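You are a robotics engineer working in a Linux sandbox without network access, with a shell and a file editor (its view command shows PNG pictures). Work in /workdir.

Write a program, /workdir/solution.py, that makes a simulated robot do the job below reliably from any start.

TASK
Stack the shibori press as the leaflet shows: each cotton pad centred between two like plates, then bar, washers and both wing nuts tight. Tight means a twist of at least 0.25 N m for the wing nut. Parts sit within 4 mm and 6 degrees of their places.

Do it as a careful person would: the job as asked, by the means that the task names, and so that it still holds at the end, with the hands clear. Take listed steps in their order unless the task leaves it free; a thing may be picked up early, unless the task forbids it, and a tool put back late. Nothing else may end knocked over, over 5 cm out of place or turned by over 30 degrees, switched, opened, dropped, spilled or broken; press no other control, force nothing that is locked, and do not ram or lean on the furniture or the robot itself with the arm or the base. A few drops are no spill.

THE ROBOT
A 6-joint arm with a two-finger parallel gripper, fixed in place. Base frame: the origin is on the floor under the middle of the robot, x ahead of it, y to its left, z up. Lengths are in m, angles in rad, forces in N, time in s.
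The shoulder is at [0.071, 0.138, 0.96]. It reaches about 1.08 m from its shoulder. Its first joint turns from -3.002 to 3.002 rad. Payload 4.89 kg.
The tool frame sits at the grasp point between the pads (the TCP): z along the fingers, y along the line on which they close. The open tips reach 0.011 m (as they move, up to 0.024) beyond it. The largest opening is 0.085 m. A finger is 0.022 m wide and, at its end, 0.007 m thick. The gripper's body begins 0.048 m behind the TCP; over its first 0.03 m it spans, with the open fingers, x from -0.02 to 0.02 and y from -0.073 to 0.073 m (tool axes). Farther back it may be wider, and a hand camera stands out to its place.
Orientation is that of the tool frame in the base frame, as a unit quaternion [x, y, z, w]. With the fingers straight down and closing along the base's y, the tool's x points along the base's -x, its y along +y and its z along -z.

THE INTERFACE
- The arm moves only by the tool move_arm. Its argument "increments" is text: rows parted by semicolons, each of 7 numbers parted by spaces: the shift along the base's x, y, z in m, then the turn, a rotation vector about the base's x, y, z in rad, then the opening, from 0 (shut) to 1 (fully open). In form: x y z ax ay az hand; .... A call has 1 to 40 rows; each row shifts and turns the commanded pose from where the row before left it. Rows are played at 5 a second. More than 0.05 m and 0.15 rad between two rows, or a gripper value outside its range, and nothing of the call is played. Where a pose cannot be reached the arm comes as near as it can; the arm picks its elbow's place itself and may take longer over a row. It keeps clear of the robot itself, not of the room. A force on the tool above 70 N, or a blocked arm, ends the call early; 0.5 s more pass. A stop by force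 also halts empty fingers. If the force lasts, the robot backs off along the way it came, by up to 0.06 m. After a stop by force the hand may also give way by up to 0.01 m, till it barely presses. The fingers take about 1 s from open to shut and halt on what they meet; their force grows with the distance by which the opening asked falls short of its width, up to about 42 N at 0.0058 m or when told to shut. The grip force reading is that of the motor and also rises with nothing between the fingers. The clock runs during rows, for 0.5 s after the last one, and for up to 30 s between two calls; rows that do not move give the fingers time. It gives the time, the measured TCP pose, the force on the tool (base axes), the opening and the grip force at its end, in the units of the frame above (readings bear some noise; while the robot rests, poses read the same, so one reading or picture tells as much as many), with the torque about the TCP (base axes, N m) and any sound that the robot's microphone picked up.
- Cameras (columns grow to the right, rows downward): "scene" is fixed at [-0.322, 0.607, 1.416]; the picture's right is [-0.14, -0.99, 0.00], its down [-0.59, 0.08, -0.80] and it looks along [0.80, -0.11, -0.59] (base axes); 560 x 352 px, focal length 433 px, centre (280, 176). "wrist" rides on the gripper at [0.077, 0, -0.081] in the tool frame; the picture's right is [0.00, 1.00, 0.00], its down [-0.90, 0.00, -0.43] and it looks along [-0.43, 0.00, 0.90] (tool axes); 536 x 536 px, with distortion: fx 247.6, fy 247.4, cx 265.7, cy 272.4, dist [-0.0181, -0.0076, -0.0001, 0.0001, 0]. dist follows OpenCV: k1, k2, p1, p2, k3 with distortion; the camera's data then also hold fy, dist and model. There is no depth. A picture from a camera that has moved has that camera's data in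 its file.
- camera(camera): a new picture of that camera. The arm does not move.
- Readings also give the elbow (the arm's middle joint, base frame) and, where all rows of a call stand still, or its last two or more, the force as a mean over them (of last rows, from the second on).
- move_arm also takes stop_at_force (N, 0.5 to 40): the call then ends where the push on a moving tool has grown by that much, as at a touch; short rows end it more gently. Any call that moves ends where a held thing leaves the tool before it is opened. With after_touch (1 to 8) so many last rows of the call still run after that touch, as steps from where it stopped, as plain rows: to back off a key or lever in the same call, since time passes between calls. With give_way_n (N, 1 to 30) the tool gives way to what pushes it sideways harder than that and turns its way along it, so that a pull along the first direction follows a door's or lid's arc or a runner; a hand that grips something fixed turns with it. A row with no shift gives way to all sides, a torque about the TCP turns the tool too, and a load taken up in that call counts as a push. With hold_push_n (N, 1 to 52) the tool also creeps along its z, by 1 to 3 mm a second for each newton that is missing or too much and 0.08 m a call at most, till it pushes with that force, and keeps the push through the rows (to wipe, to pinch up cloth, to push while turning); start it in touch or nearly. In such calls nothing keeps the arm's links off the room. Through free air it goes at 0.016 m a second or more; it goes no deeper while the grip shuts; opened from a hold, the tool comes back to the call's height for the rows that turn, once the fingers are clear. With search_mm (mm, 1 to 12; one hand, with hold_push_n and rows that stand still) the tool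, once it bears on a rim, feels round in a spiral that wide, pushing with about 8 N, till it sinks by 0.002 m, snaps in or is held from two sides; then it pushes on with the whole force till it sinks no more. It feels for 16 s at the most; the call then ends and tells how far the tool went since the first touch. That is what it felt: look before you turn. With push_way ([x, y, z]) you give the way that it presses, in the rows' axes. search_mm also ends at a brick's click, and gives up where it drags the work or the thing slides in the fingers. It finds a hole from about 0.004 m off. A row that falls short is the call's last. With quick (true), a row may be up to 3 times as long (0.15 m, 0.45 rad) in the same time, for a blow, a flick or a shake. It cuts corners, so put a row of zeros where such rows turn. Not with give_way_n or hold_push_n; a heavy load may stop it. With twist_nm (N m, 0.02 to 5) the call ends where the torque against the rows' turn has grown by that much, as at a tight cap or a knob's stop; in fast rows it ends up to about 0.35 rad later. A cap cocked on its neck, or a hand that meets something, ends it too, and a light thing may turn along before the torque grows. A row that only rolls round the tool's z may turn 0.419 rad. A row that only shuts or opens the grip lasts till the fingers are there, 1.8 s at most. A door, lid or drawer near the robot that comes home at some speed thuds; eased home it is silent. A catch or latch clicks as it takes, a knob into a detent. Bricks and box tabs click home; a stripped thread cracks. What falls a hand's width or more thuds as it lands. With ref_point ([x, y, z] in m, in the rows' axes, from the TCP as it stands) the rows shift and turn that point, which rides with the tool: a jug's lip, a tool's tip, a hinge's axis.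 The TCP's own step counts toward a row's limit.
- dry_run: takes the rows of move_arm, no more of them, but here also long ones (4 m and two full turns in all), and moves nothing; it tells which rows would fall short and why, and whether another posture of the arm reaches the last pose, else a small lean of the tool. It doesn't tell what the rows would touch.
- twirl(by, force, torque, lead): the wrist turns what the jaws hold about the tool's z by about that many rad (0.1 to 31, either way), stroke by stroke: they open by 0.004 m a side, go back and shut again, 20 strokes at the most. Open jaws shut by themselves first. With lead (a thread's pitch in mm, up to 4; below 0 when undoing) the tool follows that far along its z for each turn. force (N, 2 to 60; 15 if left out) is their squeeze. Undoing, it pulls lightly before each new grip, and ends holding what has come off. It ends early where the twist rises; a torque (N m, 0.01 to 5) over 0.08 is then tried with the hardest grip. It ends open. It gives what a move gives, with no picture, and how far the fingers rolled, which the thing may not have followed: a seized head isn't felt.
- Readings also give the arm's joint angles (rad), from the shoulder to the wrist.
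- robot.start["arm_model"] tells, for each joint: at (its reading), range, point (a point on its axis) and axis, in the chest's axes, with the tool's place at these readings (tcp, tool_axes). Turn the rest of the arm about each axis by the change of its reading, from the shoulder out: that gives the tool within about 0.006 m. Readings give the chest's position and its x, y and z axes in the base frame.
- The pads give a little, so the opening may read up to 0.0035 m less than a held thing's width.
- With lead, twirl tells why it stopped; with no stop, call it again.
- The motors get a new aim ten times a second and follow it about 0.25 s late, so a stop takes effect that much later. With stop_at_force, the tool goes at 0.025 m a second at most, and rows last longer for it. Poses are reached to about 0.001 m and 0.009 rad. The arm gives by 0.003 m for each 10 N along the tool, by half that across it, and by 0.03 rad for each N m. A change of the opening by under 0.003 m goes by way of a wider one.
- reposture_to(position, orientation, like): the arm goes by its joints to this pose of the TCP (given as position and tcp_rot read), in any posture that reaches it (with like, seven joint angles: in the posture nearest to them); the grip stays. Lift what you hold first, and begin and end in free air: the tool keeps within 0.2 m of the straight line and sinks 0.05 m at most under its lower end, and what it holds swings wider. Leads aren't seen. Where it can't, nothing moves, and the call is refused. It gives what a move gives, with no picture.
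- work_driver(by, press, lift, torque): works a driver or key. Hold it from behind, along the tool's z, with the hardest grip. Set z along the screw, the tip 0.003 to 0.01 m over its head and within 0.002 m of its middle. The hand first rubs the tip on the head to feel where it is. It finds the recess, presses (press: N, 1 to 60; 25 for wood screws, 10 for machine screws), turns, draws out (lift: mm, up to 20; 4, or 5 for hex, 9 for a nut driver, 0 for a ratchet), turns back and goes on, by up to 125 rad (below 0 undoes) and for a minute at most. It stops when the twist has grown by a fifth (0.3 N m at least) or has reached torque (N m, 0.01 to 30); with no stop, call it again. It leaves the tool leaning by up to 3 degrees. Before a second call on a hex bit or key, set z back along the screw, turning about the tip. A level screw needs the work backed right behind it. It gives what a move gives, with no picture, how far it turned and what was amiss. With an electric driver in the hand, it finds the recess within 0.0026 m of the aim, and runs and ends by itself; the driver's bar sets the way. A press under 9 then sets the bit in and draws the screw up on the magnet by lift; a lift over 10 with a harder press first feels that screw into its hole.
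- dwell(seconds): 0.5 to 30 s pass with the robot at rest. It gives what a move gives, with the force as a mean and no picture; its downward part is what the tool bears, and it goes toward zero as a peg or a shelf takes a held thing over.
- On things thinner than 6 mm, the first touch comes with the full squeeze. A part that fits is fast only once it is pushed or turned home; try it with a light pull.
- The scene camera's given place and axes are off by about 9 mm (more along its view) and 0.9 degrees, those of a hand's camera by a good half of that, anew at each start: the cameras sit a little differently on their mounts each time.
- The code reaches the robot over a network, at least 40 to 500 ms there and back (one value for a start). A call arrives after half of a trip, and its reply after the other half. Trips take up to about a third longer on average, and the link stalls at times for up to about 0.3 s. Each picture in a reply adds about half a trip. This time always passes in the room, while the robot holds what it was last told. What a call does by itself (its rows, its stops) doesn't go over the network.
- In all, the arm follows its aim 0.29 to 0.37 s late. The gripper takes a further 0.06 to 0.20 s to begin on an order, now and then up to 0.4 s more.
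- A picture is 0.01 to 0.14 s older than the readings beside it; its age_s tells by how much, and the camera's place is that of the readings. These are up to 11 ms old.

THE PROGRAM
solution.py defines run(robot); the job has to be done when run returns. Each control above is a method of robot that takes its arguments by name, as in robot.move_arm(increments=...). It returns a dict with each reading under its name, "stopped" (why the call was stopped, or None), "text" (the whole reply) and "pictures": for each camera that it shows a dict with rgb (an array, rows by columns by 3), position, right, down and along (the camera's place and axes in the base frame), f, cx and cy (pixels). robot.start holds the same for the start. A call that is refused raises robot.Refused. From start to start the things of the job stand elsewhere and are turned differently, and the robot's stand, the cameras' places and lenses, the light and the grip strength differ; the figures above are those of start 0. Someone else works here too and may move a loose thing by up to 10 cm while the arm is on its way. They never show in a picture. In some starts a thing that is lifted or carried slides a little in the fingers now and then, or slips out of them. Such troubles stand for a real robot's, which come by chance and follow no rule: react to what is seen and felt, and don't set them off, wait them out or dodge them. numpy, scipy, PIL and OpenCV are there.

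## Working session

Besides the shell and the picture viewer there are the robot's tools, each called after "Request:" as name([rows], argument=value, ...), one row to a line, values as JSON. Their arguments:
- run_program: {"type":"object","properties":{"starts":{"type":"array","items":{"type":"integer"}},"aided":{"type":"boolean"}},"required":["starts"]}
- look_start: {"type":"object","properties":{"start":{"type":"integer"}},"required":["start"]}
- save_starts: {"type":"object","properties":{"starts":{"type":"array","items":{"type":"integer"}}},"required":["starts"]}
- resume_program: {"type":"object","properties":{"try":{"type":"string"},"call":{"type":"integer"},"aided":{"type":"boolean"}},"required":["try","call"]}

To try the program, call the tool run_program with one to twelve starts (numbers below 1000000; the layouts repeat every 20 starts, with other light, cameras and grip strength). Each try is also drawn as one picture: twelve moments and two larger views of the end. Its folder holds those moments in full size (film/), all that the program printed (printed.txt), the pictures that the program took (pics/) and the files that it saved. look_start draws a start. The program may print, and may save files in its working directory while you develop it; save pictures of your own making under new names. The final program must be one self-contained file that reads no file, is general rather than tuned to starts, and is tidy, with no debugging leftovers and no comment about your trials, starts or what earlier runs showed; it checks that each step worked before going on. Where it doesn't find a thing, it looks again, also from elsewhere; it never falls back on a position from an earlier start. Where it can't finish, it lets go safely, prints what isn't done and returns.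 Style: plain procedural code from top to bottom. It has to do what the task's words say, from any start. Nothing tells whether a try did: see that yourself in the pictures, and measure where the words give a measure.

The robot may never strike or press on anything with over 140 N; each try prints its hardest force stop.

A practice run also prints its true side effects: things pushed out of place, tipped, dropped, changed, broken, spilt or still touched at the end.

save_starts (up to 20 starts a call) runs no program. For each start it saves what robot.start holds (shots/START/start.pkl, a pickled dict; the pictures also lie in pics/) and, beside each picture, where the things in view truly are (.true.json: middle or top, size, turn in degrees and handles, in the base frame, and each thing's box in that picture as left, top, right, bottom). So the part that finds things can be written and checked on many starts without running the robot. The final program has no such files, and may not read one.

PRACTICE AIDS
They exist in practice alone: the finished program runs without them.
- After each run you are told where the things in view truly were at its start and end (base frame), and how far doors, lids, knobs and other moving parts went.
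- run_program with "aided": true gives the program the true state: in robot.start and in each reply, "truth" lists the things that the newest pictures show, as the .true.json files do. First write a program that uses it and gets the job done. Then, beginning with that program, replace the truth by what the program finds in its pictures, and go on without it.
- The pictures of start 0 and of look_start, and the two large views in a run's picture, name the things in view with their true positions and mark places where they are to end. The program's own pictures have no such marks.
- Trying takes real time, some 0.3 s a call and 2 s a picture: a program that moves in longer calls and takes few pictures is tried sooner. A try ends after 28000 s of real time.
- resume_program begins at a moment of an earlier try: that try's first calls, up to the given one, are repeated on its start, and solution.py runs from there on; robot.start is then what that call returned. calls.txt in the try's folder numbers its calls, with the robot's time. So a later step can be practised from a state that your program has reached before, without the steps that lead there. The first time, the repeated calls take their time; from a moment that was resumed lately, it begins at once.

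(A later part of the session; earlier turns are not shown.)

Request:
run_program(starts=[83,84,85,86,87,88,89,90,91,92,93,94])

```text
start 83: the program ran to its end; ended at 1839 s after 770 calls; force stops 0; side effects: none; picture: runs/042_start83/film.png
truly, at the start (base frame, m): press base middle [0.55, 0.571, 0.824], turned -45.0 degrees; red diamond plate middle [0.359, 0.691, 0.762], turned -45.0 degrees; pleated cotton pad middle [0.696, 0.197, 0.756], turned -135.0 degrees; red diamond plate middle [0.596, 0.306, 0.762], turned -45.0 degrees; yellow round plate middle [0.433, 0.765, 0.762], turned -45.0 degrees; pleated cotton pad middle [0.78, 0.28, 0.756], turned -135.0 degrees; yellow round plate middle [0.744, 0.454, 0.762], turned -45.0 degrees; green square plate middle [0.285, 0.617, 0.762], turned -45.0 degrees; pleated cotton pad middle [0.863, 0.364, 0.756], turned -135.0 degrees; green square plate middle [0.67, 0.38, 0.762], turned -45.0 degrees; clamp bar middle [0.447, 0.468, 0.756], turned -45.0 degrees; steel washer middle [0.179, 0.716, 0.759], turned 135.0 degrees; steel washer middle [0.228, 0.765, 0.759], turned 135.0 degrees; wing nut middle [0.301, 0.812, 0.759], turned -42.0 degrees; wing nut middle [0.322, 0.851, 0.759], turned 72.0 degrees; press board middle [0.52, 0.541, 0.751], turned -45.0 degrees
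truly, at the end (base frame, m): press base middle [0.55, 0.571, 0.824], turned -45.0 degrees; red diamond plate middle [0.55, 0.571, 0.775], turned -45.0 degrees; pleated cotton pad middle [0.55, 0.571, 0.845], turned 134.0 degrees; red diamond plate middle [0.55, 0.571, 0.797], turned -45.0 degrees; yellow round plate middle [0.551, 0.571, 0.827], turned 135.0 degrees; pleated cotton pad middle [0.55, 0.572, 0.786], turned 135.0 degrees; yellow round plate middle [0.551, 0.571, 0.805], turned -45.0 degrees; green square plate middle [0.551, 0.572, 0.856], turned 135.0 degrees; pleated cotton pad middle [0.55, 0.57, 0.816], turned 135.0 degrees; green square plate middle [0.55, 0.571, 0.834], turned -45.0 degrees; clamp bar middle [0.551, 0.571, 0.867], turned -45.0 degrees; steel washer middle [0.599, 0.522, 0.876], turned -21.0 degrees; steel washer middle [0.501, 0.621, 0.876], turned 21.0 degrees; wing nut middle [0.501, 0.621, 0.887], turned -103.0 degrees; wing nut middle [0.599, 0.521, 0.887], turned 69.0 degrees; press board middle [0.52, 0.541, 0.751], turned -45.0 degrees
The cotton pad was not there or not gripped; looking for it again.
The press is stacked and both wing nuts are tight.

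start 84: the program ran to its end; ended at 2045 s after 855 calls; force stops 0; side effects: none; picture: runs/042_start84/film.png
truly, at the start (base frame, m): press base middle [0.479, 0.359, 0.824], turned -45.0 degrees; red diamond plate middle [0.288, 0.479, 0.762], turned -45.0 degrees; pleated cotton pad middle [0.625, -0.015, 0.756], turned -135.0 degrees; red diamond plate middle [0.525, 0.094, 0.762], turned -45.0 degrees; yellow round plate middle [0.362, 0.553, 0.762], turned -45.0 degrees; pleated cotton pad middle [0.709, 0.068, 0.756], turned -135.0 degrees; yellow round plate middle [0.674, 0.242, 0.762], turned -45.0 degrees; green square plate middle [0.214, 0.405, 0.762], turned -45.0 degrees; pleated cotton pad middle [0.792, 0.152, 0.756], turned -135.0 degrees; green square plate middle [0.599, 0.168, 0.762], turned -45.0 degrees; clamp bar middle [0.353, 0.254, 0.756], turned 168.0 degrees; steel washer middle [0.108, 0.504, 0.759], turned 135.0 degrees; steel washer middle [0.157, 0.553, 0.759], turned 135.0 degrees; wing nut middle [0.21, 0.606, 0.759], turned 135.0 degrees; wing nut middle [0.26, 0.656, 0.759], turned 135.0 degrees; press board middle [0.449, 0.329, 0.751], turned -45.0 degrees
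truly, at the end (base frame, m): press base middle [0.479, 0.359, 0.824], turned -45.0 degrees; red diamond plate middle [0.48, 0.359, 0.775], turned -45.0 degrees; pleated cotton pad middle [0.479, 0.36, 0.845], turned 135.0 degrees; red diamond plate middle [0.479, 0.36, 0.797], turned -45.0 degrees; yellow round plate middle [0.479, 0.359, 0.805], turned 134.0 degrees; pleated cotton pad middle [0.478, 0.36, 0.786], turned 135.0 degrees; yellow round plate middle [0.48, 0.359, 0.827], turned -45.0 degrees; green square plate middle [0.479, 0.36, 0.856], turned 134.0 degrees; pleated cotton pad middle [0.479, 0.359, 0.816], turned 135.0 degrees; green square plate middle [0.479, 0.359, 0.834], turned -45.0 degrees; clamp bar middle [0.478, 0.359, 0.867], turned 135.0 degrees; steel washer middle [0.528, 0.31, 0.876], turned -21.0 degrees; steel washer middle [0.429, 0.409, 0.876], turned 24.0 degrees; wing nut middle [0.429, 0.409, 0.887], turned 108.0 degrees; wing nut middle [0.528, 0.309, 0.887], turned 17.0 degrees; press board middle [0.449, 0.329, 0.751], turned -45.0 degrees
The cotton pad slipped or did not go on; looking for it again.
The yellow round plate slipped or did not go on; looking for it again.
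The press is stacked and both wing nuts are tight.

start 85: the program ran to its end; ended at 1632 s after 858 calls; force stops 0; side effects: none; picture: runs/042_start85/film.png
truly, at the start (base frame, m): press base middle [0.502, 0.539, 0.824], turned -60.0 degrees; red diamond plate middle [0.288, 0.62, 0.762], turned -45.0 degrees; pleated cotton pad middle [0.625, 0.126, 0.756], turned -135.0 degrees; red diamond plate middle [0.525, 0.235, 0.762], turned -45.0 degrees; yellow round plate middle [0.362, 0.695, 0.762], turned -45.0 degrees; pleated cotton pad middle [0.709, 0.21, 0.756], turned -135.0 degrees; yellow round plate middle [0.674, 0.384, 0.762], turned -45.0 degrees; green square plate middle [0.214, 0.546, 0.762], turned -45.0 degrees; pleated cotton pad middle [0.792, 0.293, 0.756], turned -135.0 degrees; green square plate middle [0.599, 0.309, 0.762], turned -45.0 degrees; clamp bar middle [0.356, 0.438, 0.756], turned 87.0 degrees; steel washer middle [0.108, 0.645, 0.759], turned 135.0 degrees; steel washer middle [0.157, 0.695, 0.759], turned 135.0 degrees; wing nut middle [0.21, 0.748, 0.759], turned 135.0 degrees; wing nut middle [0.254, 0.777, 0.759], turned -140.0 degrees
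truly, at the end (base frame, m): press base middle [0.502, 0.539, 0.824], turned -61.0 degrees; red diamond plate middle [0.503, 0.539, 0.775], turned -61.0 degrees; pleated cotton pad middle [0.503, 0.539, 0.845], turned -61.0 degrees; red diamond plate middle [0.502, 0.539, 0.797], turned -61.0 degrees; yellow round plate middle [0.503, 0.54, 0.805], turned -61.0 degrees; pleated cotton pad middle [0.501, 0.54, 0.816], turned -61.0 degrees; yellow round plate middle [0.502, 0.54, 0.827], turned 119.0 degrees; green square plate middle [0.502, 0.539, 0.856], turned -60.0 degrees; pleated cotton pad middle [0.502, 0.54, 0.786], turned -61.0 degrees; green square plate middle [0.502, 0.54, 0.834], turned 119.0 degrees; clamp bar middle [0.502, 0.539, 0.867], turned 120.0 degrees; steel washer middle [0.537, 0.478, 0.876], turned 171.0 degrees; steel washer middle [0.468, 0.599, 0.876], turned -170.0 degrees; wing nut middle [0.536, 0.478, 0.887], turned -157.0 degrees; wing nut middle [0.467, 0.6, 0.887], turned 117.0 degrees; press board middle [0.449, 0.47, 0.751], turned -45.0 degrees
The red diamond plate slipped or did not go on; looking for it again.
The wing nut slipped or did not go on; looking for it again.
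The press is stacked and both wing nuts are tight.

start 86: the program ran to its end; ended at 1706 s after 762 calls; force stops 0; side effects: none; picture: runs/042_start86/film.png
truly, at the start (base frame, m): press base middle [0.444, 0.465, 0.824], turned -45.0 degrees; red diamond plate middle [0.253, 0.585, 0.762], turned -45.0 degrees; pleated cotton pad middle [0.59, 0.091, 0.756], turned -135.0 degrees; red diamond plate middle [0.49, 0.2, 0.762], turned -45.0 degrees; yellow round plate middle [0.327, 0.659, 0.762], turned -45.0 degrees; pleated cotton pad middle [0.674, 0.174, 0.756], turned -135.0 degrees; yellow round plate middle [0.638, 0.348, 0.762], turned -45.0 degrees; green square plate middle [0.179, 0.511, 0.762], turned -45.0 degrees; pleated cotton pad middle [0.757, 0.258, 0.756], turned -135.0 degrees; green square plate middle [0.564, 0.274, 0.762], turned -45.0 degrees; clamp bar middle [0.313, 0.378, 0.756], turned 88.0 degrees; steel washer middle [0.072, 0.61, 0.759], turned 135.0 degrees; steel washer middle [0.122, 0.659, 0.759], turned 135.0 degrees; wing nut middle [0.175, 0.712, 0.759], turned 135.0 degrees; wing nut middle [0.225, 0.762, 0.759], turned 135.0 degrees
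truly, at the end (base frame, m): press base middle [0.443, 0.465, 0.824], turned -45.0 degrees; red diamond plate middle [0.443, 0.465, 0.775], turned -45.0 degrees; pleated cotton pad middle [0.443, 0.466, 0.845], turned 134.0 degrees; red diamond plate middle [0.444, 0.466, 0.797], turned -45.0 degrees; yellow round plate middle [0.444, 0.465, 0.827], turned 135.0 degrees; pleated cotton pad middle [0.443, 0.465, 0.786], turned 135.0 degrees; yellow round plate middle [0.444, 0.464, 0.805], turned -45.0 degrees; green square plate middle [0.443, 0.465, 0.856], turned 135.0 degrees; pleated cotton pad middle [0.444, 0.464, 0.816], turned 134.0 degrees; green square plate middle [0.443, 0.465, 0.835], turned -45.0 degrees; clamp bar middle [0.443, 0.466, 0.867], turned -45.0 degrees; steel washer middle [0.492, 0.415, 0.876], turned 18.0 degrees; steel washer middle [0.394, 0.516, 0.876], turned -160.0 degrees; wing nut middle [0.394, 0.515, 0.887], turned 77.0 degrees; wing nut middle [0.493, 0.415, 0.887], turned 85.0 degrees; press board middle [0.414, 0.435, 0.751], turned -45.0 degrees
The press is stacked and both wing nuts are tight.

start 87: the program ran to its end; ended at 1324 s after 507 calls; force stops 0; side effects: press red was dropped, not set down; press red was dropped, not set down; picture: runs/042_start87/film.png
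truly, at the start (base frame, m): press base middle [0.457, 0.478, 0.824], turned -49.0 degrees; red diamond plate middle [0.253, 0.585, 0.762], turned -45.0 degrees; pleated cotton pad middle [0.59, 0.091, 0.756], turned -135.0 degrees; red diamond plate middle [0.49, 0.2, 0.762], turned -45.0 degrees; yellow round plate middle [0.327, 0.659, 0.762], turned -45.0 degrees; pleated cotton pad middle [0.692, 0.18, 0.756], turned 131.0 degrees; yellow round plate middle [0.638, 0.348, 0.762], turned -45.0 degrees; green square plate middle [0.179, 0.511, 0.762], turned -45.0 degrees; pleated cotton pad middle [0.757, 0.258, 0.756], turned -135.0 degrees; green square plate middle [0.564, 0.274, 0.762], turned -45.0 degrees; clamp bar middle [0.341, 0.362, 0.756], turned -45.0 degrees; steel washer middle [0.072, 0.61, 0.759], turned 135.0 degrees; steel washer middle [0.122, 0.659, 0.759], turned 135.0 degrees; wing nut middle [0.175, 0.712, 0.759], turned 135.0 degrees; wing nut middle [0.225, 0.762, 0.759], turned 135.0 degrees; press board middle [0.414, 0.435, 0.751], turned -45.0 degrees
truly, at the end (base frame, m): press base middle [0.453, 0.463, 0.824], turned -49.0 degrees; red diamond plate middle [0.453, 0.463, 0.775], turned -49.0 degrees; pleated cotton pad middle [0.584, 0.075, 0.756], turned -135.0 degrees; red diamond plate middle [0.49, 0.201, 0.762], turned 135.0 degrees; pleated cotton pad middle [0.686, 0.164, 0.756], turned 131.0 degrees; yellow round plate middle [0.633, 0.332, 0.762], turned -45.0 degrees; pleated cotton pad middle [0.452, 0.463, 0.786], turned 131.0 degrees; green square plate middle [0.559, 0.259, 0.762], turned -45.0 degrees; clamp bar middle [0.336, 0.348, 0.756], turned -45.0 degrees; press board middle [0.409, 0.42, 0.751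], turned -45.0 degrees
The red diamond plate slipped or did not go on; looking for it again.
The red diamond plate slipped or did not go on; looking for it again.
The red diamond plate slipped or did not go on; looking for it again.
The red diamond plate slipped or did not go on; looking for it again.
Not done: the red diamond plate could not be put in its place. Still to do: red diamond plate, yellow round plate, cotton pad, yellow round plate, green square plate, cotton pad, green square plate, bar, washer, washer, wing nut, wing nut, tightening the wing nuts.

start 88: the program ran to its end; ended at 1646 s after 798 calls; force stops 0; side effects: none; picture: runs/042_start88/film.png
truly, at the start (base frame, m): press base middle [0.557, 0.42, 0.824], turned 132.0 degrees; red diamond plate middle [0.394, 0.585, 0.762], turned -45.0 degrees; pleated cotton pad middle [0.732, 0.091, 0.756], turned -135.0 degrees; red diamond plate middle [0.631, 0.2, 0.762], turned -45.0 degrees; yellow round plate middle [0.468, 0.659, 0.762], turned -45.0 degrees; pleated cotton pad middle [0.815, 0.174, 0.756], turned -135.0 degrees; yellow round plate middle [0.78, 0.348, 0.762], turned -45.0 degrees; green square plate middle [0.32, 0.511, 0.762], turned -45.0 degrees; pleated cotton pad middle [0.898, 0.258, 0.756], turned -135.0 degrees; green square plate middle [0.705, 0.274, 0.762], turned -45.0 degrees; clamp bar middle [0.483, 0.362, 0.756], turned -45.0 degrees; steel washer middle [0.214, 0.61, 0.759], turned 135.0 degrees; steel washer middle [0.263, 0.659, 0.759], turned 135.0 degrees; wing nut middle [0.316, 0.712, 0.759], turned 135.0 degrees; wing nut middle [0.341, 0.764, 0.759], turned -12.0 degrees
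truly, at the end (base frame, m): press base middle [0.557, 0.42, 0.824], turned 132.0 degrees; red diamond plate middle [0.557, 0.42, 0.775], turned -48.0 degrees; pleated cotton pad middle [0.557, 0.42, 0.816], turned 131.0 degrees; red diamond plate middle [0.557, 0.419, 0.797], turned -48.0 degrees; yellow round plate middle [0.558, 0.42, 0.826], turned 132.0 degrees; pleated cotton pad middle [0.557, 0.42, 0.786], turned 132.0 degrees; yellow round plate middle [0.558, 0.419, 0.805], turned -49.0 degrees; green square plate middle [0.557, 0.42, 0.856], turned 132.0 degrees; pleated cotton pad middle [0.558, 0.42, 0.845], turned 132.0 degrees; green square plate middle [0.558, 0.42, 0.834], turned -48.0 degrees; clamp bar middle [0.557, 0.42, 0.867], turned -48.0 degrees; steel washer middle [0.604, 0.368, 0.876], turned -30.0 degrees; steel washer middle [0.511, 0.473, 0.876], turned 31.0 degrees; wing nut middle [0.51, 0.472, 0.887], turned 70.0 degrees; wing nut middle [0.603, 0.368, 0.887], turned -153.0 degrees; press board middle [0.555, 0.435, 0.751], turned -45.0 degrees
The press is stacked and both wing nuts are tight.

start 89: the program ran to its end; ended at 1564 s after 803 calls; force stops 0; side effects: none; picture: runs/042_start89/film.png
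truly, at the start (base frame, m): press base middle [0.544, 0.445, 0.824], turned 128.0 degrees; red diamond plate middle [0.394, 0.585, 0.762], turned -45.0 degrees; pleated cotton pad middle [0.732, 0.091, 0.756], turned -135.0 degrees; red diamond plate middle [0.631, 0.2, 0.762], turned -45.0 degrees; yellow round plate middle [0.468, 0.659, 0.762], turned -45.0 degrees; pleated cotton pad middle [0.815, 0.174, 0.756], turned -135.0 degrees; yellow round plate middle [0.78, 0.348, 0.762], turned -45.0 degrees; green square plate middle [0.32, 0.511, 0.762], turned -45.0 degrees; pleated cotton pad middle [0.898, 0.258, 0.756], turned -135.0 degrees; green square plate middle [0.705, 0.274, 0.762], turned -45.0 degrees; clamp bar middle [0.483, 0.362, 0.756], turned -45.0 degrees; steel washer middle [0.214, 0.61, 0.759], turned 135.0 degrees; steel washer middle [0.263, 0.659, 0.759], turned 135.0 degrees; wing nut middle [0.316, 0.712, 0.759], turned 135.0 degrees; wing nut middle [0.366, 0.762, 0.759], turned 135.0 degrees; press board middle [0.555, 0.435, 0.751], turned -45.0 degrees
truly, at the end (base frame, m): press base middle [0.544, 0.445, 0.824], turned 128.0 degrees; red diamond plate middle [0.543, 0.445, 0.775], turned -52.0 degrees; pleated cotton pad middle [0.544, 0.444, 0.816], turned 128.0 degrees; red diamond plate middle [0.544, 0.445, 0.797], turned -52.0 degrees; yellow round plate middle [0.545, 0.444, 0.805], turned 128.0 degrees; pleated cotton pad middle [0.543, 0.445, 0.786], turned 128.0 degrees; yellow round plate middle [0.544, 0.445, 0.826], turned -52.0 degrees; green square plate middle [0.545, 0.445, 0.834], turned 128.0 degrees; pleated cotton pad middle [0.544, 0.446, 0.845], turned 128.0 degrees; green square plate middle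 [0.544, 0.444, 0.856], turned -52.0 degrees; clamp bar middle [0.543, 0.445, 0.867], turned -52.0 degrees; steel washer middle [0.586, 0.39, 0.876], turned 20.0 degrees; steel washer middle [0.501, 0.501, 0.876], turned 15.0 degrees; wing nut middle [0.501, 0.5, 0.887], turned 94.0 degrees; wing nut middle [0.587, 0.389, 0.887], turned 21.0 degrees; press board middle [0.555, 0.435, 0.751], turned -45.0 degrees
The press is stacked and both wing nuts are tight.

start 90: the program ran to its end; ended at 1555 s after 777 calls; force stops 0; side effects: none; picture: runs/042_start90/film.png
truly, at the start (base frame, m): press base middle [0.577, 0.591, 0.824], turned 151.0 degrees; red diamond plate middle [0.359, 0.691, 0.762], turned -45.0 degrees; pleated cotton pad middle [0.696, 0.197, 0.756], turned -135.0 degrees; red diamond plate middle [0.596, 0.306, 0.762], turned -45.0 degrees; yellow round plate middle [0.433, 0.765, 0.762], turned -45.0 degrees; pleated cotton pad middle [0.78, 0.28, 0.756], turned -135.0 degrees; yellow round plate middle [0.744, 0.454, 0.762], turned -45.0 degrees; green square plate middle [0.285, 0.617, 0.762], turned -45.0 degrees; pleated cotton pad middle [0.863, 0.364, 0.756], turned -135.0 degrees; green square plate middle [0.67, 0.38, 0.762], turned -45.0 degrees; clamp bar middle [0.447, 0.468, 0.756], turned -45.0 degrees; steel washer middle [0.179, 0.716, 0.759], turned 135.0 degrees; steel washer middle [0.228, 0.765, 0.759], turned 135.0 degrees; wing nut middle [0.281, 0.818, 0.759], turned 135.0 degrees; wing nut middle [0.32, 0.862, 0.759], turned -102.0 degrees; press board middle [0.52, 0.541, 0.751], turned -45.0 degrees
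truly, at the end (base frame, m): press base middle [0.577, 0.591, 0.824], turned 151.0 degrees; red diamond plate middle [0.577, 0.591, 0.775], turned -29.0 degrees; pleated cotton pad middle [0.577, 0.592, 0.845], turned 151.0 degrees; red diamond plate middle [0.577, 0.59, 0.797], turned -29.0 degrees; yellow round plate middle [0.578, 0.591, 0.827], turned 151.0 degrees; pleated cotton pad middle [0.578, 0.591, 0.816], turned 151.0 degrees; yellow round plate middle [0.578, 0.591, 0.805], turned -29.0 degrees; green square plate middle [0.577, 0.592, 0.856], turned 151.0 degrees; pleated cotton pad middle [0.577, 0.591, 0.786], turned 151.0 degrees; green square plate middle [0.578, 0.591, 0.834], turned -29.0 degrees; clamp bar middle [0.577, 0.592, 0.867], turned -29.0 degrees; steel washer middle [0.638, 0.557, 0.876], turned 9.0 degrees; steel washer middle [0.516, 0.626, 0.876], turned 40.0 degrees; wing nut middle [0.516, 0.625, 0.887], turned 73.0 degrees; wing nut middle [0.638, 0.557, 0.887], turned -101.0 degrees; press board middle [0.52, 0.541, 0.751], turned -45.0 degrees
The bar slipped or did not go on; looking for it again.
The press is stacked and both wing nuts are tight.

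start 91: the program ran to its end; ended at 1699 s after 853 calls; force stops 0; side effects: none; picture: runs/042_start91/film.png
truly, at the start (base frame, m): press base middle [0.518, 0.572, 0.824], turned -133.0 degrees; red diamond plate middle [0.324, 0.656, 0.762], turned -45.0 degrees; pleated cotton pad middle [0.661, 0.162, 0.756], turned -135.0 degrees; red diamond plate middle [0.56, 0.27, 0.762], turned -45.0 degrees; yellow round plate middle [0.398, 0.73, 0.762], turned -45.0 degrees; pleated cotton pad middle [0.744, 0.245, 0.756], turned -135.0 degrees; yellow round plate middle [0.709, 0.419, 0.762], turned -45.0 degrees; green square plate middle [0.249, 0.582, 0.762], turned -45.0 degrees; pleated cotton pad middle [0.828, 0.328, 0.756], turned -135.0 degrees; green square plate middle [0.635, 0.345, 0.762], turned -45.0 degrees; clamp bar middle [0.412, 0.433, 0.756], turned -45.0 degrees; steel washer middle [0.143, 0.681, 0.759], turned 135.0 degrees; steel washer middle [0.193, 0.73, 0.759], turned 135.0 degrees; wing nut middle [0.246, 0.783, 0.759], turned 135.0 degrees; wing nut middle [0.321, 0.834, 0.759], turned -49.0 degrees; press board middle [0.484, 0.506, 0.751], turned -45.0 degrees
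truly, at the end (base frame, m): press base middle [0.519, 0.572, 0.824], turned -133.0 degrees; red diamond plate middle [0.518, 0.572, 0.775], turned -134.0 degrees; pleated cotton pad middle [0.52, 0.572, 0.845], turned -133.0 degrees; red diamond plate middle [0.52, 0.572, 0.797], turned 47.0 degrees; yellow round plate middle [0.52, 0.572, 0.805], turned -133.0 degrees; pleated cotton pad middle [0.52, 0.573, 0.816], turned -134.0 degrees; yellow round plate middle [0.52, 0.572, 0.827], turned 46.0 degrees; green square plate middle [0.52, 0.572, 0.856], turned -134.0 degrees; pleated cotton pad middle [0.519, 0.571, 0.786], turned -133.0 degrees; green square plate middle [0.52, 0.572, 0.834], turned 46.0 degrees; clamp bar middle [0.519, 0.572, 0.867], turned 46.0 degrees; steel washer middle [0.471, 0.521, 0.876], turned 69.0 degrees; steel washer middle [0.567, 0.622, 0.876], turned 111.0 degrees; wing nut middle [0.47, 0.521, 0.887], turned 54.0 degrees; wing nut middle [0.567, 0.623, 0.887], turned -90.0 degrees; press board middle [0.484, 0.506, 0.751], turned -45.0 degrees
The washer slipped or did not go on; looking for it again.
The press is stacked and both wing nuts are tight.

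start 92: the program ran to its end; ended at 1527 s after 746 calls; force stops 0; side effects: none; picture: runs/042_start92/film.png
truly, at the start (base frame, m): press base middle [0.579, 0.412, 0.824], turned 137.0 degrees; red diamond plate middle [0.394, 0.514, 0.762], turned -45.0 degrees; pleated cotton pad middle [0.732, 0.02, 0.756], turned -135.0 degrees; red diamond plate middle [0.631, 0.129, 0.762], turned -45.0 degrees; yellow round plate middle [0.468, 0.589, 0.762], turned -45.0 degrees; pleated cotton pad middle [0.815, 0.104, 0.756], turned -135.0 degrees; yellow round plate middle [0.78, 0.278, 0.762], turned -45.0 degrees; green square plate middle [0.32, 0.44, 0.762], turned -45.0 degrees; pleated cotton pad middle [0.898, 0.187, 0.756], turned -135.0 degrees; green square plate middle [0.705, 0.203, 0.762], turned -45.0 degrees; clamp bar middle [0.483, 0.292, 0.756], turned -45.0 degrees; steel washer middle [0.214, 0.539, 0.759], turned 135.0 degrees; steel washer middle [0.263, 0.589, 0.759], turned 135.0 degrees; wing nut middle [0.316, 0.642, 0.759], turned 135.0 degrees; wing nut middle [0.366, 0.691, 0.759], turned 135.0 degrees
truly, at the end (base frame, m): press base middle [0.579, 0.412, 0.824], turned 137.0 degrees; red diamond plate middle [0.579, 0.411, 0.775], turned -43.0 degrees; pleated cotton pad middle [0.579, 0.414, 0.845], turned 137.0 degrees; red diamond plate middle [0.579, 0.411, 0.797], turned -43.0 degrees; yellow round plate middle [0.58, 0.411, 0.805], turned -43.0 degrees; pleated cotton pad middle [0.579, 0.412, 0.786], turned 137.0 degrees; yellow round plate middle [0.58, 0.412, 0.827], turned -43.0 degrees; green square plate middle [0.579, 0.412, 0.856], turned -43.0 degrees; pleated cotton pad middle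 [0.58, 0.411, 0.816], turned 137.0 degrees; green square plate middle [0.58, 0.412, 0.834], turned -43.0 degrees; clamp bar middle [0.58, 0.413, 0.867], turned -43.0 degrees; steel washer middle [0.63, 0.365, 0.876], turned 47.0 degrees; steel washer middle [0.528, 0.46, 0.876], turned 39.0 degrees; wing nut middle [0.528, 0.46, 0.887], turned 91.0 degrees; wing nut middle [0.63, 0.364, 0.887], turned 38.0 degrees; press board middle [0.555, 0.364, 0.751], turned -45.0 degrees
The press is stacked and both wing nuts are tight.

start 93: the program ran to its end; ended at 1744 s after 778 calls; force stops 0; side effects: none; picture: runs/042_start93/film.png
truly, at the start (base frame, m): press base middle [0.48, 0.571, 0.824], turned -45.0 degrees; red diamond plate middle [0.289, 0.691, 0.762], turned -45.0 degrees; pleated cotton pad middle [0.626, 0.197, 0.756], turned -135.0 degrees; red diamond plate middle [0.525, 0.306, 0.762], turned -45.0 degrees; yellow round plate middle [0.363, 0.765, 0.762], turned -45.0 degrees; pleated cotton pad middle [0.709, 0.28, 0.756], turned -135.0 degrees; yellow round plate middle [0.674, 0.454, 0.762], turned -45.0 degrees; green square plate middle [0.214, 0.617, 0.762], turned -45.0 degrees; pleated cotton pad middle [0.793, 0.363, 0.756], turned -135.0 degrees; green square plate middle [0.6, 0.38, 0.762], turned -45.0 degrees; clamp bar middle [0.377, 0.468, 0.756], turned -45.0 degrees; steel washer middle [0.109, 0.716, 0.759], turned 135.0 degrees; steel washer middle [0.158, 0.766, 0.759], turned 135.0 degrees; wing nut middle [0.221, 0.802, 0.759], turned -42.0 degrees; wing nut middle [0.261, 0.868, 0.759], turned 135.0 degrees; press board middle [0.45, 0.541, 0.751], turned -45.0 degrees
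truly, at the end (base frame, m): press base middle [0.48, 0.571, 0.824], turned -45.0 degrees; red diamond plate middle [0.48, 0.571, 0.775], turned -45.0 degrees; pleated cotton pad middle [0.48, 0.572, 0.845], turned 134.0 degrees; red diamond plate middle [0.48, 0.571, 0.797], turned -45.0 degrees; yellow round plate middle [0.48, 0.57, 0.827], turned 135.0 degrees; pleated cotton pad middle [0.479, 0.572, 0.786], turned 135.0 degrees; yellow round plate middle [0.48, 0.57, 0.805], turned -45.0 degrees; green square plate middle [0.48, 0.571, 0.856], turned 134.0 degrees; pleated cotton pad middle [0.48, 0.57, 0.816], turned 134.0 degrees; green square plate middle [0.479, 0.572, 0.834], turned -45.0 degrees; clamp bar middle [0.48, 0.572, 0.867], turned -45.0 degrees; steel washer middle [0.528, 0.522, 0.876], turned -20.0 degrees; steel washer middle [0.43, 0.621, 0.876], turned 158.0 degrees; wing nut middle [0.43, 0.62, 0.887], turned -97.0 degrees; wing nut middle [0.529, 0.521, 0.887], turned 83.0 degrees; press board middle [0.449, 0.541, 0.751], turned -45.0 degrees
The press is stacked and both wing nuts are tight.

start 94: the program ran to its end; ended at 1574 s after 780 calls; force stops 0; side effects: none; picture: runs/042_start94/film.png
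truly, at the start (base frame, m): press base middle [0.522, 0.362, 0.824], turned 47.0 degrees; red diamond plate middle [0.288, 0.479, 0.762], turned -45.0 degrees; pleated cotton pad middle [0.625, -0.015, 0.756], turned -135.0 degrees; red diamond plate middle [0.525, 0.094, 0.762], turned -45.0 degrees; yellow round plate middle [0.362, 0.553, 0.762], turned -45.0 degrees; pleated cotton pad middle [0.709, 0.068, 0.756], turned -135.0 degrees; yellow round plate middle [0.674, 0.242, 0.762], turned -45.0 degrees; green square plate middle [0.214, 0.405, 0.762], turned -45.0 degrees; pleated cotton pad middle [0.792, 0.152, 0.756], turned -135.0 degrees; green square plate middle [0.599, 0.168, 0.762], turned -45.0 degrees; clamp bar middle [0.366, 0.267, 0.756], turned -22.0 degrees; steel washer middle [0.108, 0.504, 0.759], turned 135.0 degrees; steel washer middle [0.157, 0.553, 0.759], turned 135.0 degrees; wing nut middle [0.21, 0.606, 0.759], turned 135.0 degrees; wing nut middle [0.276, 0.668, 0.759], turned -131.0 degrees
truly, at the end (base frame, m): press base middle [0.522, 0.362, 0.824], turned 47.0 degrees; red diamond plate middle [0.522, 0.361, 0.775], turned -133.0 degrees; pleated cotton pad middle [0.521, 0.36, 0.845], turned -134.0 degrees; red diamond plate middle [0.523, 0.362, 0.797], turned 47.0 degrees; yellow round plate middle [0.523, 0.363, 0.827], turned -133.0 degrees; pleated cotton pad middle [0.522, 0.361, 0.816], turned -134.0 degrees; yellow round plate middle [0.522, 0.363, 0.805], turned 46.0 degrees; green square plate middle [0.523, 0.362, 0.856], turned -133.0 degrees; pleated cotton pad middle [0.523, 0.36, 0.786], turned -134.0 degrees; green square plate middle [0.522, 0.361, 0.835], turned 47.0 degrees; clamp bar middle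 [0.522, 0.362, 0.867], turned 47.0 degrees; steel washer middle [0.474, 0.311, 0.876], turned 113.0 degrees; steel washer middle [0.571, 0.413, 0.876], turned -21.0 degrees; wing nut middle [0.474, 0.311, 0.887], turned 61.0 degrees; wing nut middle [0.57, 0.413, 0.887], turned 89.0 degrees; press board middle [0.449, 0.329, 0.751], turned -45.0 degrees
The press is stacked and both wing nuts are tight.
```

```bash
cd /workdir/runs/042_start87; ls pics | grep png | tr '\n' ' '; echo; head -3 calls.txt; awk 'NR>=125' calls.txt | awk '{printf "%s:%s:%s ", $1,$2,substr($4,1,1)}' | fold -w 200 | head -40; cat pics/$(ls pics | grep json | tail -1) | head -c 900
```

```text
000_scene.png 000_wrist.png 001_scene.png 003_wrist.png 006_wrist.png 008_wrist.png 011_wrist.png 014_wrist.png 017_wrist.png 019_wrist.png 022_wrist.png 025_wrist.png 029_wrist.png 033_wrist.png 037_wrist.png 042_wrist.png 060_wrist.png 063_wrist.png 065_wrist.png 068_wrist.png 072_wrist.png 085_wrist.png 102_wrist.png 106_wrist.png 119_wrist.png 130_wrist.png 134_wrist.png 148_wrist.png 150_wrist.png 153_wrist.png 155_wrist.png 157_wrist.png 160_wrist.png 162_wrist.png 164_wrist.png 181_wrist.png 183_wrist.png 185_wrist.png 187_wrist.png 190_wrist.png 192_wrist.png 194_wrist.png 196_wrist.png 218_wrist.png 220_wrist.png 222_wrist.png 225_wrist.png 227_wrist.png 229_wrist.png 231_wrist.png 233_wrist.png 237_wrist.png 252_wrist.png 254_wrist.png 256_wrist.png 258_wrist.png 260_wrist.png 263_wrist.png 265_wrist.png 267_wrist.png 288_wrist.png 290_wrist.png 292_wrist.png 294_wrist.png 296_wrist.png 298_wrist.png 300_wrist.png 303_wrist.png 323_wrist.png 325_wrist.png 327_wrist.png 329_wrist.png 331_wrist.png 334_wrist.png 336_wrist.png 338_wrist.png 358_wrist.png 360_wrist.png 362_wrist.png 364_wrist.png 366_wrist.png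 368_wrist.png 371_wrist.png 373_wrist.png 394_wrist.png 396_wrist.png 398_wrist.png 400_wrist.png 402_wrist.png 404_wrist.png 406_wrist.png 408_wrist.png 425_wrist.png 427_wrist.png 429_wrist.png 431_wrist.png 434_wrist.png 436_wrist.png 438_wrist.png 440_wrist.png 443_wrist.png 455_wrist.png 470_wrist.png 481_wrist.png 483_wrist.png 485_wrist.png 487_wrist.png 491_wrist.png 508_wrist.png 510_wrist.png 513_wrist.png 515_wrist.png 517_wrist.png 519_wrist.png 521_wrist.png 523_wrist.png 526_wrist.png 529_wrist.png 532_wrist.png 552_wrist.png 554_wrist.png 556_wrist.png 558_wrist.png 
1 0.2 s camera
2 3.1 s move_arm
3 3.4 s camera
125:325.2:c 126:328.9:m 127:329.2:c 128:341.8:m 129:342.1:c 130:345.8:m 131:346.1:c 132:349.8:m 133:350.1:c 134:353.8:m 135:354.1:c 136:358.7:m 137:365.6:m 138:368.1:m 139:369.8:m 140:371.5:m 141:373.
2:m 142:374.9:m 143:376.6:m 144:378.3:m 145:381.9:m 146:383.9:m 147:385.6:m 148:387.9:m 149:393.4:m 150:393.7:c 151:397.4:m 152:397.7:c 153:401.4:m 154:401.7:c 155:405.4:m 156:405.7:c 157:416.6:m 158:
417.0:c 159:420.6:m 160:421.0:c 161:424.6:m 162:425.0:c 163:428.6:m 164:429.0:c 165:433.4:m 166:440.3:m 167:442.9:m 168:444.1:m 169:445.9:m 170:447.6:m 171:449.3:m 172:451.0:m 173:452.7:m 174:454.4:m 
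175:457.3:m 176:459.2:m 177:461.7:m 178:469.2:m 179:472.2:m 180:474.1:m 181:475.9:m 182:478.4:m 183:482.5:m 184:482.8:c 185:486.5:m 186:486.8:c 187:490.5:m 188:490.8:c 189:494.5:m 190:494.8:c 191:504.
7:m 192:505.0:c 193:508.7:m 194:509.0:c 195:512.7:m 196:513.0:c 197:516.7:m 198:517.0:c 199:521.7:m 200:529.0:m 201:529.3:c 202:531.5:m 203:532.8:m 204:534.7:m 205:536.0:m 206:537.8:m 207:539.5:m 208:
541.2:m 209:542.9:m 210:544.4:m 211:546.3:m 212:548.7:m 213:550.6:m 214:555.9:m 215:556.2:c 216:559.9:m 217:560.2:c 218:563.9:m 219:564.2:c 220:567.9:m 221:568.2:c 222:579.6:m 223:579.9:c 224:583.6:m 
225:583.9:c 226:587.6:m 227:587.9:c 228:591.6:m 229:591.9:c 230:596.5:m 231:603.5:m 232:606.0:m 233:607.8:m 234:609.5:m 235:611.2:m 236:612.9:m 237:614.6:m 238:616.3:m 239:619.2:m 240:621.1:m 241:623.
4:m 242:631.1:m 243:634.7:m 244:636.8:m 245:638.5:m 246:641.2:m 247:645.5:m 248:645.9:c 249:649.5:m 250:649.9:c 251:653.5:m 252:653.9:c 253:657.5:m 254:657.9:c 255:669.8:m 256:670.1:c 257:673.8:m 258:
674.1:c 259:677.8:m 260:678.1:c 261:681.8:m 262:682.1:c 263:686.8:m 264:693.9:m 265:696.4:m 266:698.1:m 267:699.9:m 268:701.6:m 269:703.3:m 270:705.0:m 271:706.7:m 272:709.4:m 273:711.3:m 274:713.6:m 
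275:721.3:m 276:724.9:m 277:726.8:m 278:728.5:m 279:731.2:m 280:734.9:m 281:735.2:c 282:738.9:m 283:739.2:c 284:742.9:m 285:743.2:c 286:746.9:m 287:747.2:c 288:758.6:m 289:758.9:c 290:762.6:m 291:763.
0:c 292:766.6:m 293:767.0:c 294:770.7:m 295:771.0:c 296:775.7:m 297:782.6:m 298:785.1:m 299:786.8:m 300:788.5:m 301:790.2:m 302:791.9:m 303:793.6:m 304:795.4:m 305:798.3:m 306:800.2:m 307:802.3:m 308:
809.9:m 309:813.0:m 310:815.0:m 311:816.7:m 312:819.4:m 313:823.3:m 314:823.6:c 315:827.3:m 316:827.6:c 317:831.3:m 318:831.6:c 319:835.3:m 320:835.6:c 321:847.2:m 322:847.5:c 323:851.2:m 324:851.5:c 
325:855.2:m 326:855.6:c 327:859.3:m 328:859.6:c 329:865.0:m 330:871.8:m 331:874.3:m 332:875.6:m 333:877.3:m 334:879.0:m 335:880.7:m 336:882.4:m 337:884.1:m 338:885.8:m 339:888.7:m 340:890.6:m 341:892.
8:m 342:900.1:m 343:903.3:m 344:905.5:m 345:907.1:m 346:909.9:m 347:914.8:m 348:915.1:c 349:918.8:m 350:919.1:c 351:922.8:m 352:923.1:c 353:926.8:m 354:927.1:c 355:937.5:m 356:937.8:c 357:941.5:m 358:
941.8:c 359:945.5:m 360:945.8:c 361:949.5:m 362:949.8:c 363:954.9:m 364:961.6:m 365:964.1:m 366:965.4:m 367:967.1:m 368:968.8:m 369:970.5:m 370:972.2:m 371:973.9:m 372:975.6:m 373:979.0:m 374:980.9:m 
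375:982.6:m 376:984.9:m 377:989.6:m 378:989.9:c 379:993.6:m 380:993.9:c 381:997.6:m 382:998.0:c 383:1001.6:m 384:1002.0:c 385:1013.8:m 386:1014.1:c 387:1017.8:m 388:1018.1:c 389:1021.8:m 390:1022.2:c 
391:1025.8:m 392:1026.2:c 393:1030.9:m 394:1038.2:m 395:1038.5:c 396:1040.8:m 397:1042.1:m 398:1044.0:m 399:1046.3:m 400:1048.0:m 401:1049.7:m 402:1051.6:m 403:1053.1:m 404:1055.0:m 405:1058.7:m 406:1
060.6:m 407:1060.9:c 408:1063.2:m 409:1065.3:m 410:1066.6:m 411:1067.9:m 412:1069.2:m 413:1070.5:m 414:1071.8:m 415:1074.7:m 416:1082.5:m 417:1083.9:m 418:1085.3:m 419:1087.6:m 420:1089.5:m 421:1089.8
:c 422:1092.0:m 423:1093.7:m 424:1095.0:m 425:1096.3:m 426:1099.0:m 427:1101.0:m 428:1103.8:m 429:1105.5:m 430:1106.8:m 431:1110.7:m 432:1111.0:c 433:1114.7:m 434:1115.0:c 435:1118.7:m 436:1119.0:c 43
7:1122.7:m 438:1123.0:c 439:1138.3:m 440:1144.0:m 441:1144.3:c 442:1146.6:m 443:1147.9:m 444:1149.8:m 445:1151.5:m 446:1153.2:m 447:1154.9:m 448:1156.8:m 449:1158.3:m 450:1164.9:m 451:1171.0:m 452:117
8.5:m 453:1181.8:m 454:1183.9:m 455:1185.6:m 456:1188.3:m 457:1193.7:m 458:1194.0:c 459:1197.7:m 460:1198.0:c 461:1201.7:m 462:1202.0:c 463:1205.7:m 464:1206.0:c 465:1217.4:m 466:1217.7:c 467:1221.4:m
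 468:1221.7:c 469:1225.4:m 470:1225.7:c 471:1229.4:m 472:1229.8:c 473:1235.5:m 474:1237.0:m 475:1237.3:c 476:1240.6:m 477:1242.1:m 478:1242.4:c 479:1245.7:m 480:1247.2:m 481:1247.5:c 482:1254.2:m 483:
1261.0:m 484:1263.5:m 485:1265.2:m 486:1266.9:m 487:1268.6:m 488:1270.3:m 489:1272.0:m 490:1273.5:m 491:1276.2:m 492:1278.1:m 493:1280.2:m 494:1287.8:m 495:1291.1:m 496:1293.2:m 497:1295.0:m 498:1297.
7:m 499:1301.4:m 500:1301.7:c 501:1305.4:m 502:1305.7:c 503:1309.4:m 504:1309.7:c 505:1313.4:m 506:1313.7:c 507:1323.5:m {"position": [0.3787, 0.3074, 1.0388], "right": [0.6957, 0.7183, 0.0035], "down": [0.6478, -0.6295, 0.4291], "along": [0.3105, -0.2963, -0.9032], "f": 247.6, "cx": 265.7, "cy": 272.4, "fy": 247.4, "dist": [-0.0181, -0.0076, -0.0001, 0.0001, 0], "model": "radial", "age_s": 0.049}
```

View /workdir/runs/042_start87/film.png

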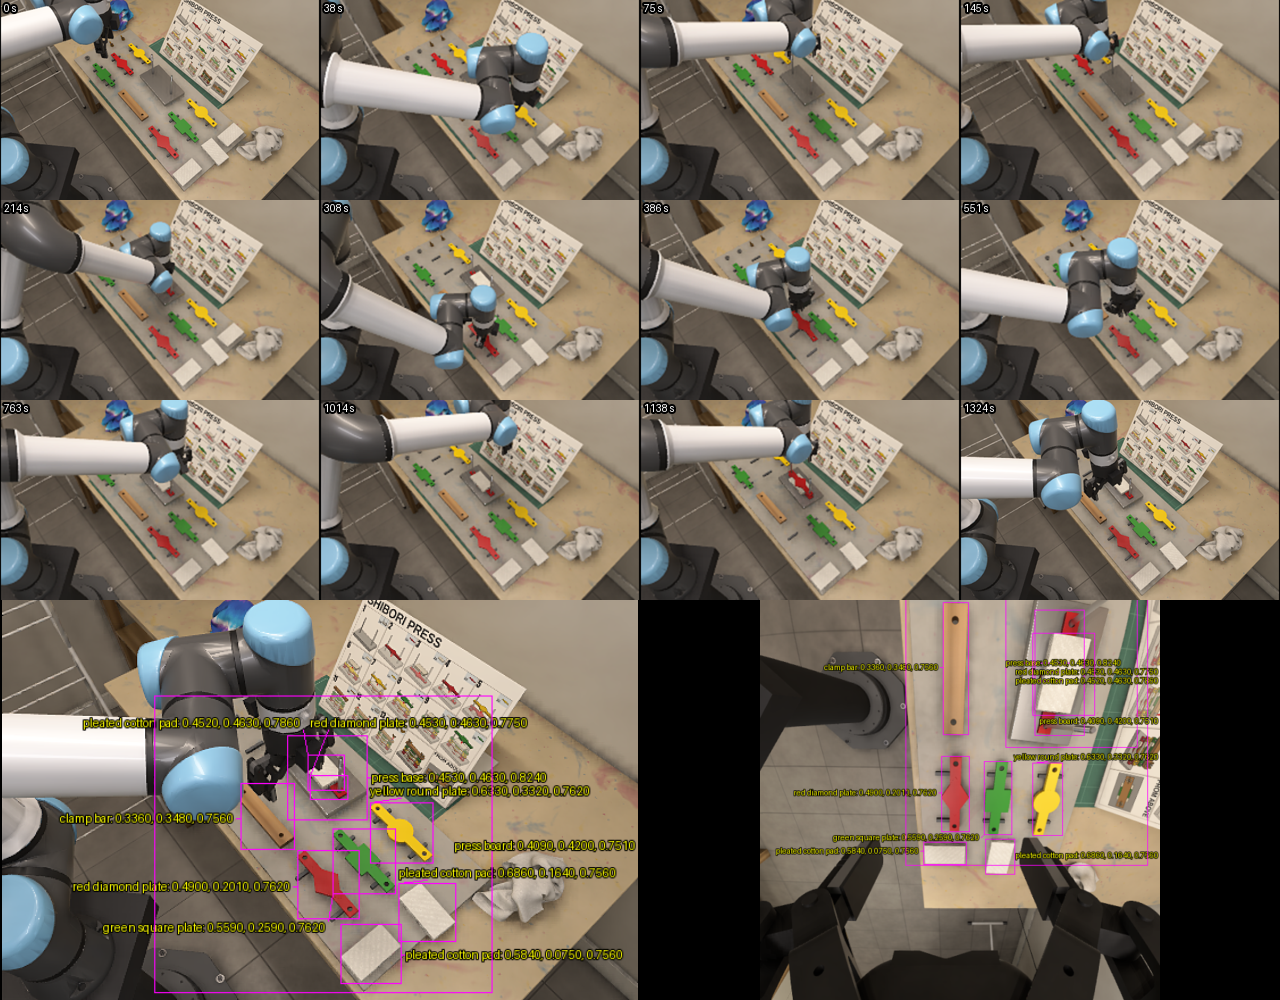

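```bash
cd /workdir; cmp solution.py dev/main_v10.py && echo same; wc -l solution.py; cat runs/042_start87/printed.txt; ls runs/042_start87 | head
```

```text
same
1670 solution.py
The red diamond plate slipped or did not go on; looking for it again.
The red diamond plate slipped or did not go on; looking for it again.
The red diamond plate slipped or did not go on; looking for it again.
The red diamond plate slipped or did not go on; looking for it again.
Not done: the red diamond plate could not be put in its place. Still to do: red diamond plate, yellow round plate, cotton pad, yellow round plate, green square plate, cotton pad, green square plate, bar, washer, washer, wing nut, wing nut, tightening the wing nuts.
calls.txt
film
film.png
pics
printed.txt
solution.py
```

```bash
cd /workdir; grep -n "^def " solution.py
```

```text
57:def turn(vector):
61:def rotvec(R):
65:def wrap(angle, period=2 * np.pi):
69:def heading(angle):
73:def yaw_of(R):
77:def tilt_of(R):
81:def unit(v):
85:def apart(a, b):
90:def ring(radius, x=0.0, corners=32):
95:def oblong(length, width, x=0.0):
99:def prism(outline, low, high):
103:def faces(corners):
108:def posed(planes, p, R):
113:def outside(planes, points):
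118:def hidden(planes, points, eye):
130:def model(solids, holes, top, spacing=0.003, **facts):
154:def plate(middle, **facts):
195:def thing(kind, p, R):
199:def swung(item, pivot, vector):
204:def solids_of(item):
208:def points_of(item):
212:def tip_reach(gap):
218:def hand_corners(gap):
233:def hand_faces(gap):
237:def hand_solids(gap, p, R):
241:def surroundings():
245:def clearance(gap, p, R, things):
256:def note(reading):
262:def measure_arm(start):
274:def hand(yaw, lean=0.0):
279:def bearing(p):
285:def wrist_turn(p, R):
289:def reachable(p, R):
297:def within_reach(p, R):
305:def play(steps, rest=0, **options):
316:def move(*poses, step=0.04, rest=1, **options):
336:def overhead(p, R):
343:def travel(p, R):
354:def settle(p, R, lever=0.02, tolerance=0.0005):
365:def lower(height, step, force):
372:def fingers(gap):
377:def close_fingers():
389:def gripping(kind):
393:def held_part():
397:def let_go():
410:def look(camera='wrist'):
417:def view_of(picture, on_hand):
433:def camera_of(view):
440:def pixels(view, points):
451:def sample(view, uv):
456:def in_sight(view, points, item=None, others=()):
473:def bench_grid(centre, half, cell):
478:def likeness(kind, view, rgb):
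489:def visible_edges(view, item, others):
508:def edge_offsets(view, points, tangents, reach):
529:def fit(items, views, slack, others=(), calibrate=False, reaches=(9, 7, 5, 3, 2, 2)):
565:def measure(item, views, heights, others):
582:def on_a_rod(item):
594:def on_slab(p):
599:def face_on(item, views, least):
604:def confirmed(item, views, others=()):
622:def edge_field(image):
628:def stencil(kind, yaw, cell):
645:def search(kind, views, centre, half, count, others=()):
673:def candidates(goal, view, reach, others, guesses=()):
683:def in_place(item, goal):
690:def detect(kind, views, count, levels, slack):
707:def view_from(target, height, yaw, lean=0.0, ahead=0.04):
715:def frame_bench(points):
726:def plates_from_afar(view):
743:def find_bench():
756:def calibrate():
782:def sweep(round_number):
794:def moved_along(items, press):
800:def measure_press(press, views, riders):
810:def press_guesses(views, riders):
824:def find_press(views, riders):
840:def press_unmoved(view, riders):
852:def still_to_do():
856:def take_stock(views):
868:def resting_heights():
874:def lumps(kind, views, centre, half, cell):
907:def tumbled(kind, points):
922:def identify(kind, views, spot, hints):
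947:def views_around(spot, round_number):
955:def examine(kind, spot, hints, round_number):
966:def overlaps(item, other, depth=0.0035):
970:def is_new(item):
979:def propped_washers(views):
994:def find_again(kind, round_number):
1020:def missing(kind):
1026:def floor_under(item):
1032:def times_tried(p, R):
1038:def grip_pose(item):
1067:def remeasure(item, views):
1080:def sight(item):
1097:def lift(item):
1103:def pick(item):
1138:def flattest(kind, held_R):
1144:def spots_on(item):
1153:def clearest(options, things, gripped=()):
1171:def pinch(item, line, R):
1192:def pinches(item):
1210:def touches(item):
1227:def ways_out(item):
1247:def reach_in(gap, p, R):
1258:def stroke(shift):
1268:def drag(item):
1281:def shift_aside(item):
1293:def lies_badly(item):
1300:def set_aside(sites=()):
1326:def place_of(index):
1333:def tool_for(goal, height):
1343:def measure_held():
1360:def enter_rods(goal, feel):
1372:def place(index):
1401:def inspect(goal):
1422:def twist():
1428:def yielding():
1433:def roll(angle, shift, **options):
1438:def regrip(way):
1446:def advance(nut, angle, **options):
1461:def run_down(nut, seat):
1469:def tighten(nut, angle):
1479:def grip_nut(nut, index):
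1497:def tighten_both():
1516:def unscrew(nut, index):
1533:def fetch(item, index):
1551:def arrived(item, goal):
1558:def pad_on_top():
1562:def pad_in_place(index, views, tolerance):
1576:def take_off():
1590:def check_pads(tolerance=0.003):
1607:def stack_next():
1643:def run(robot):
```

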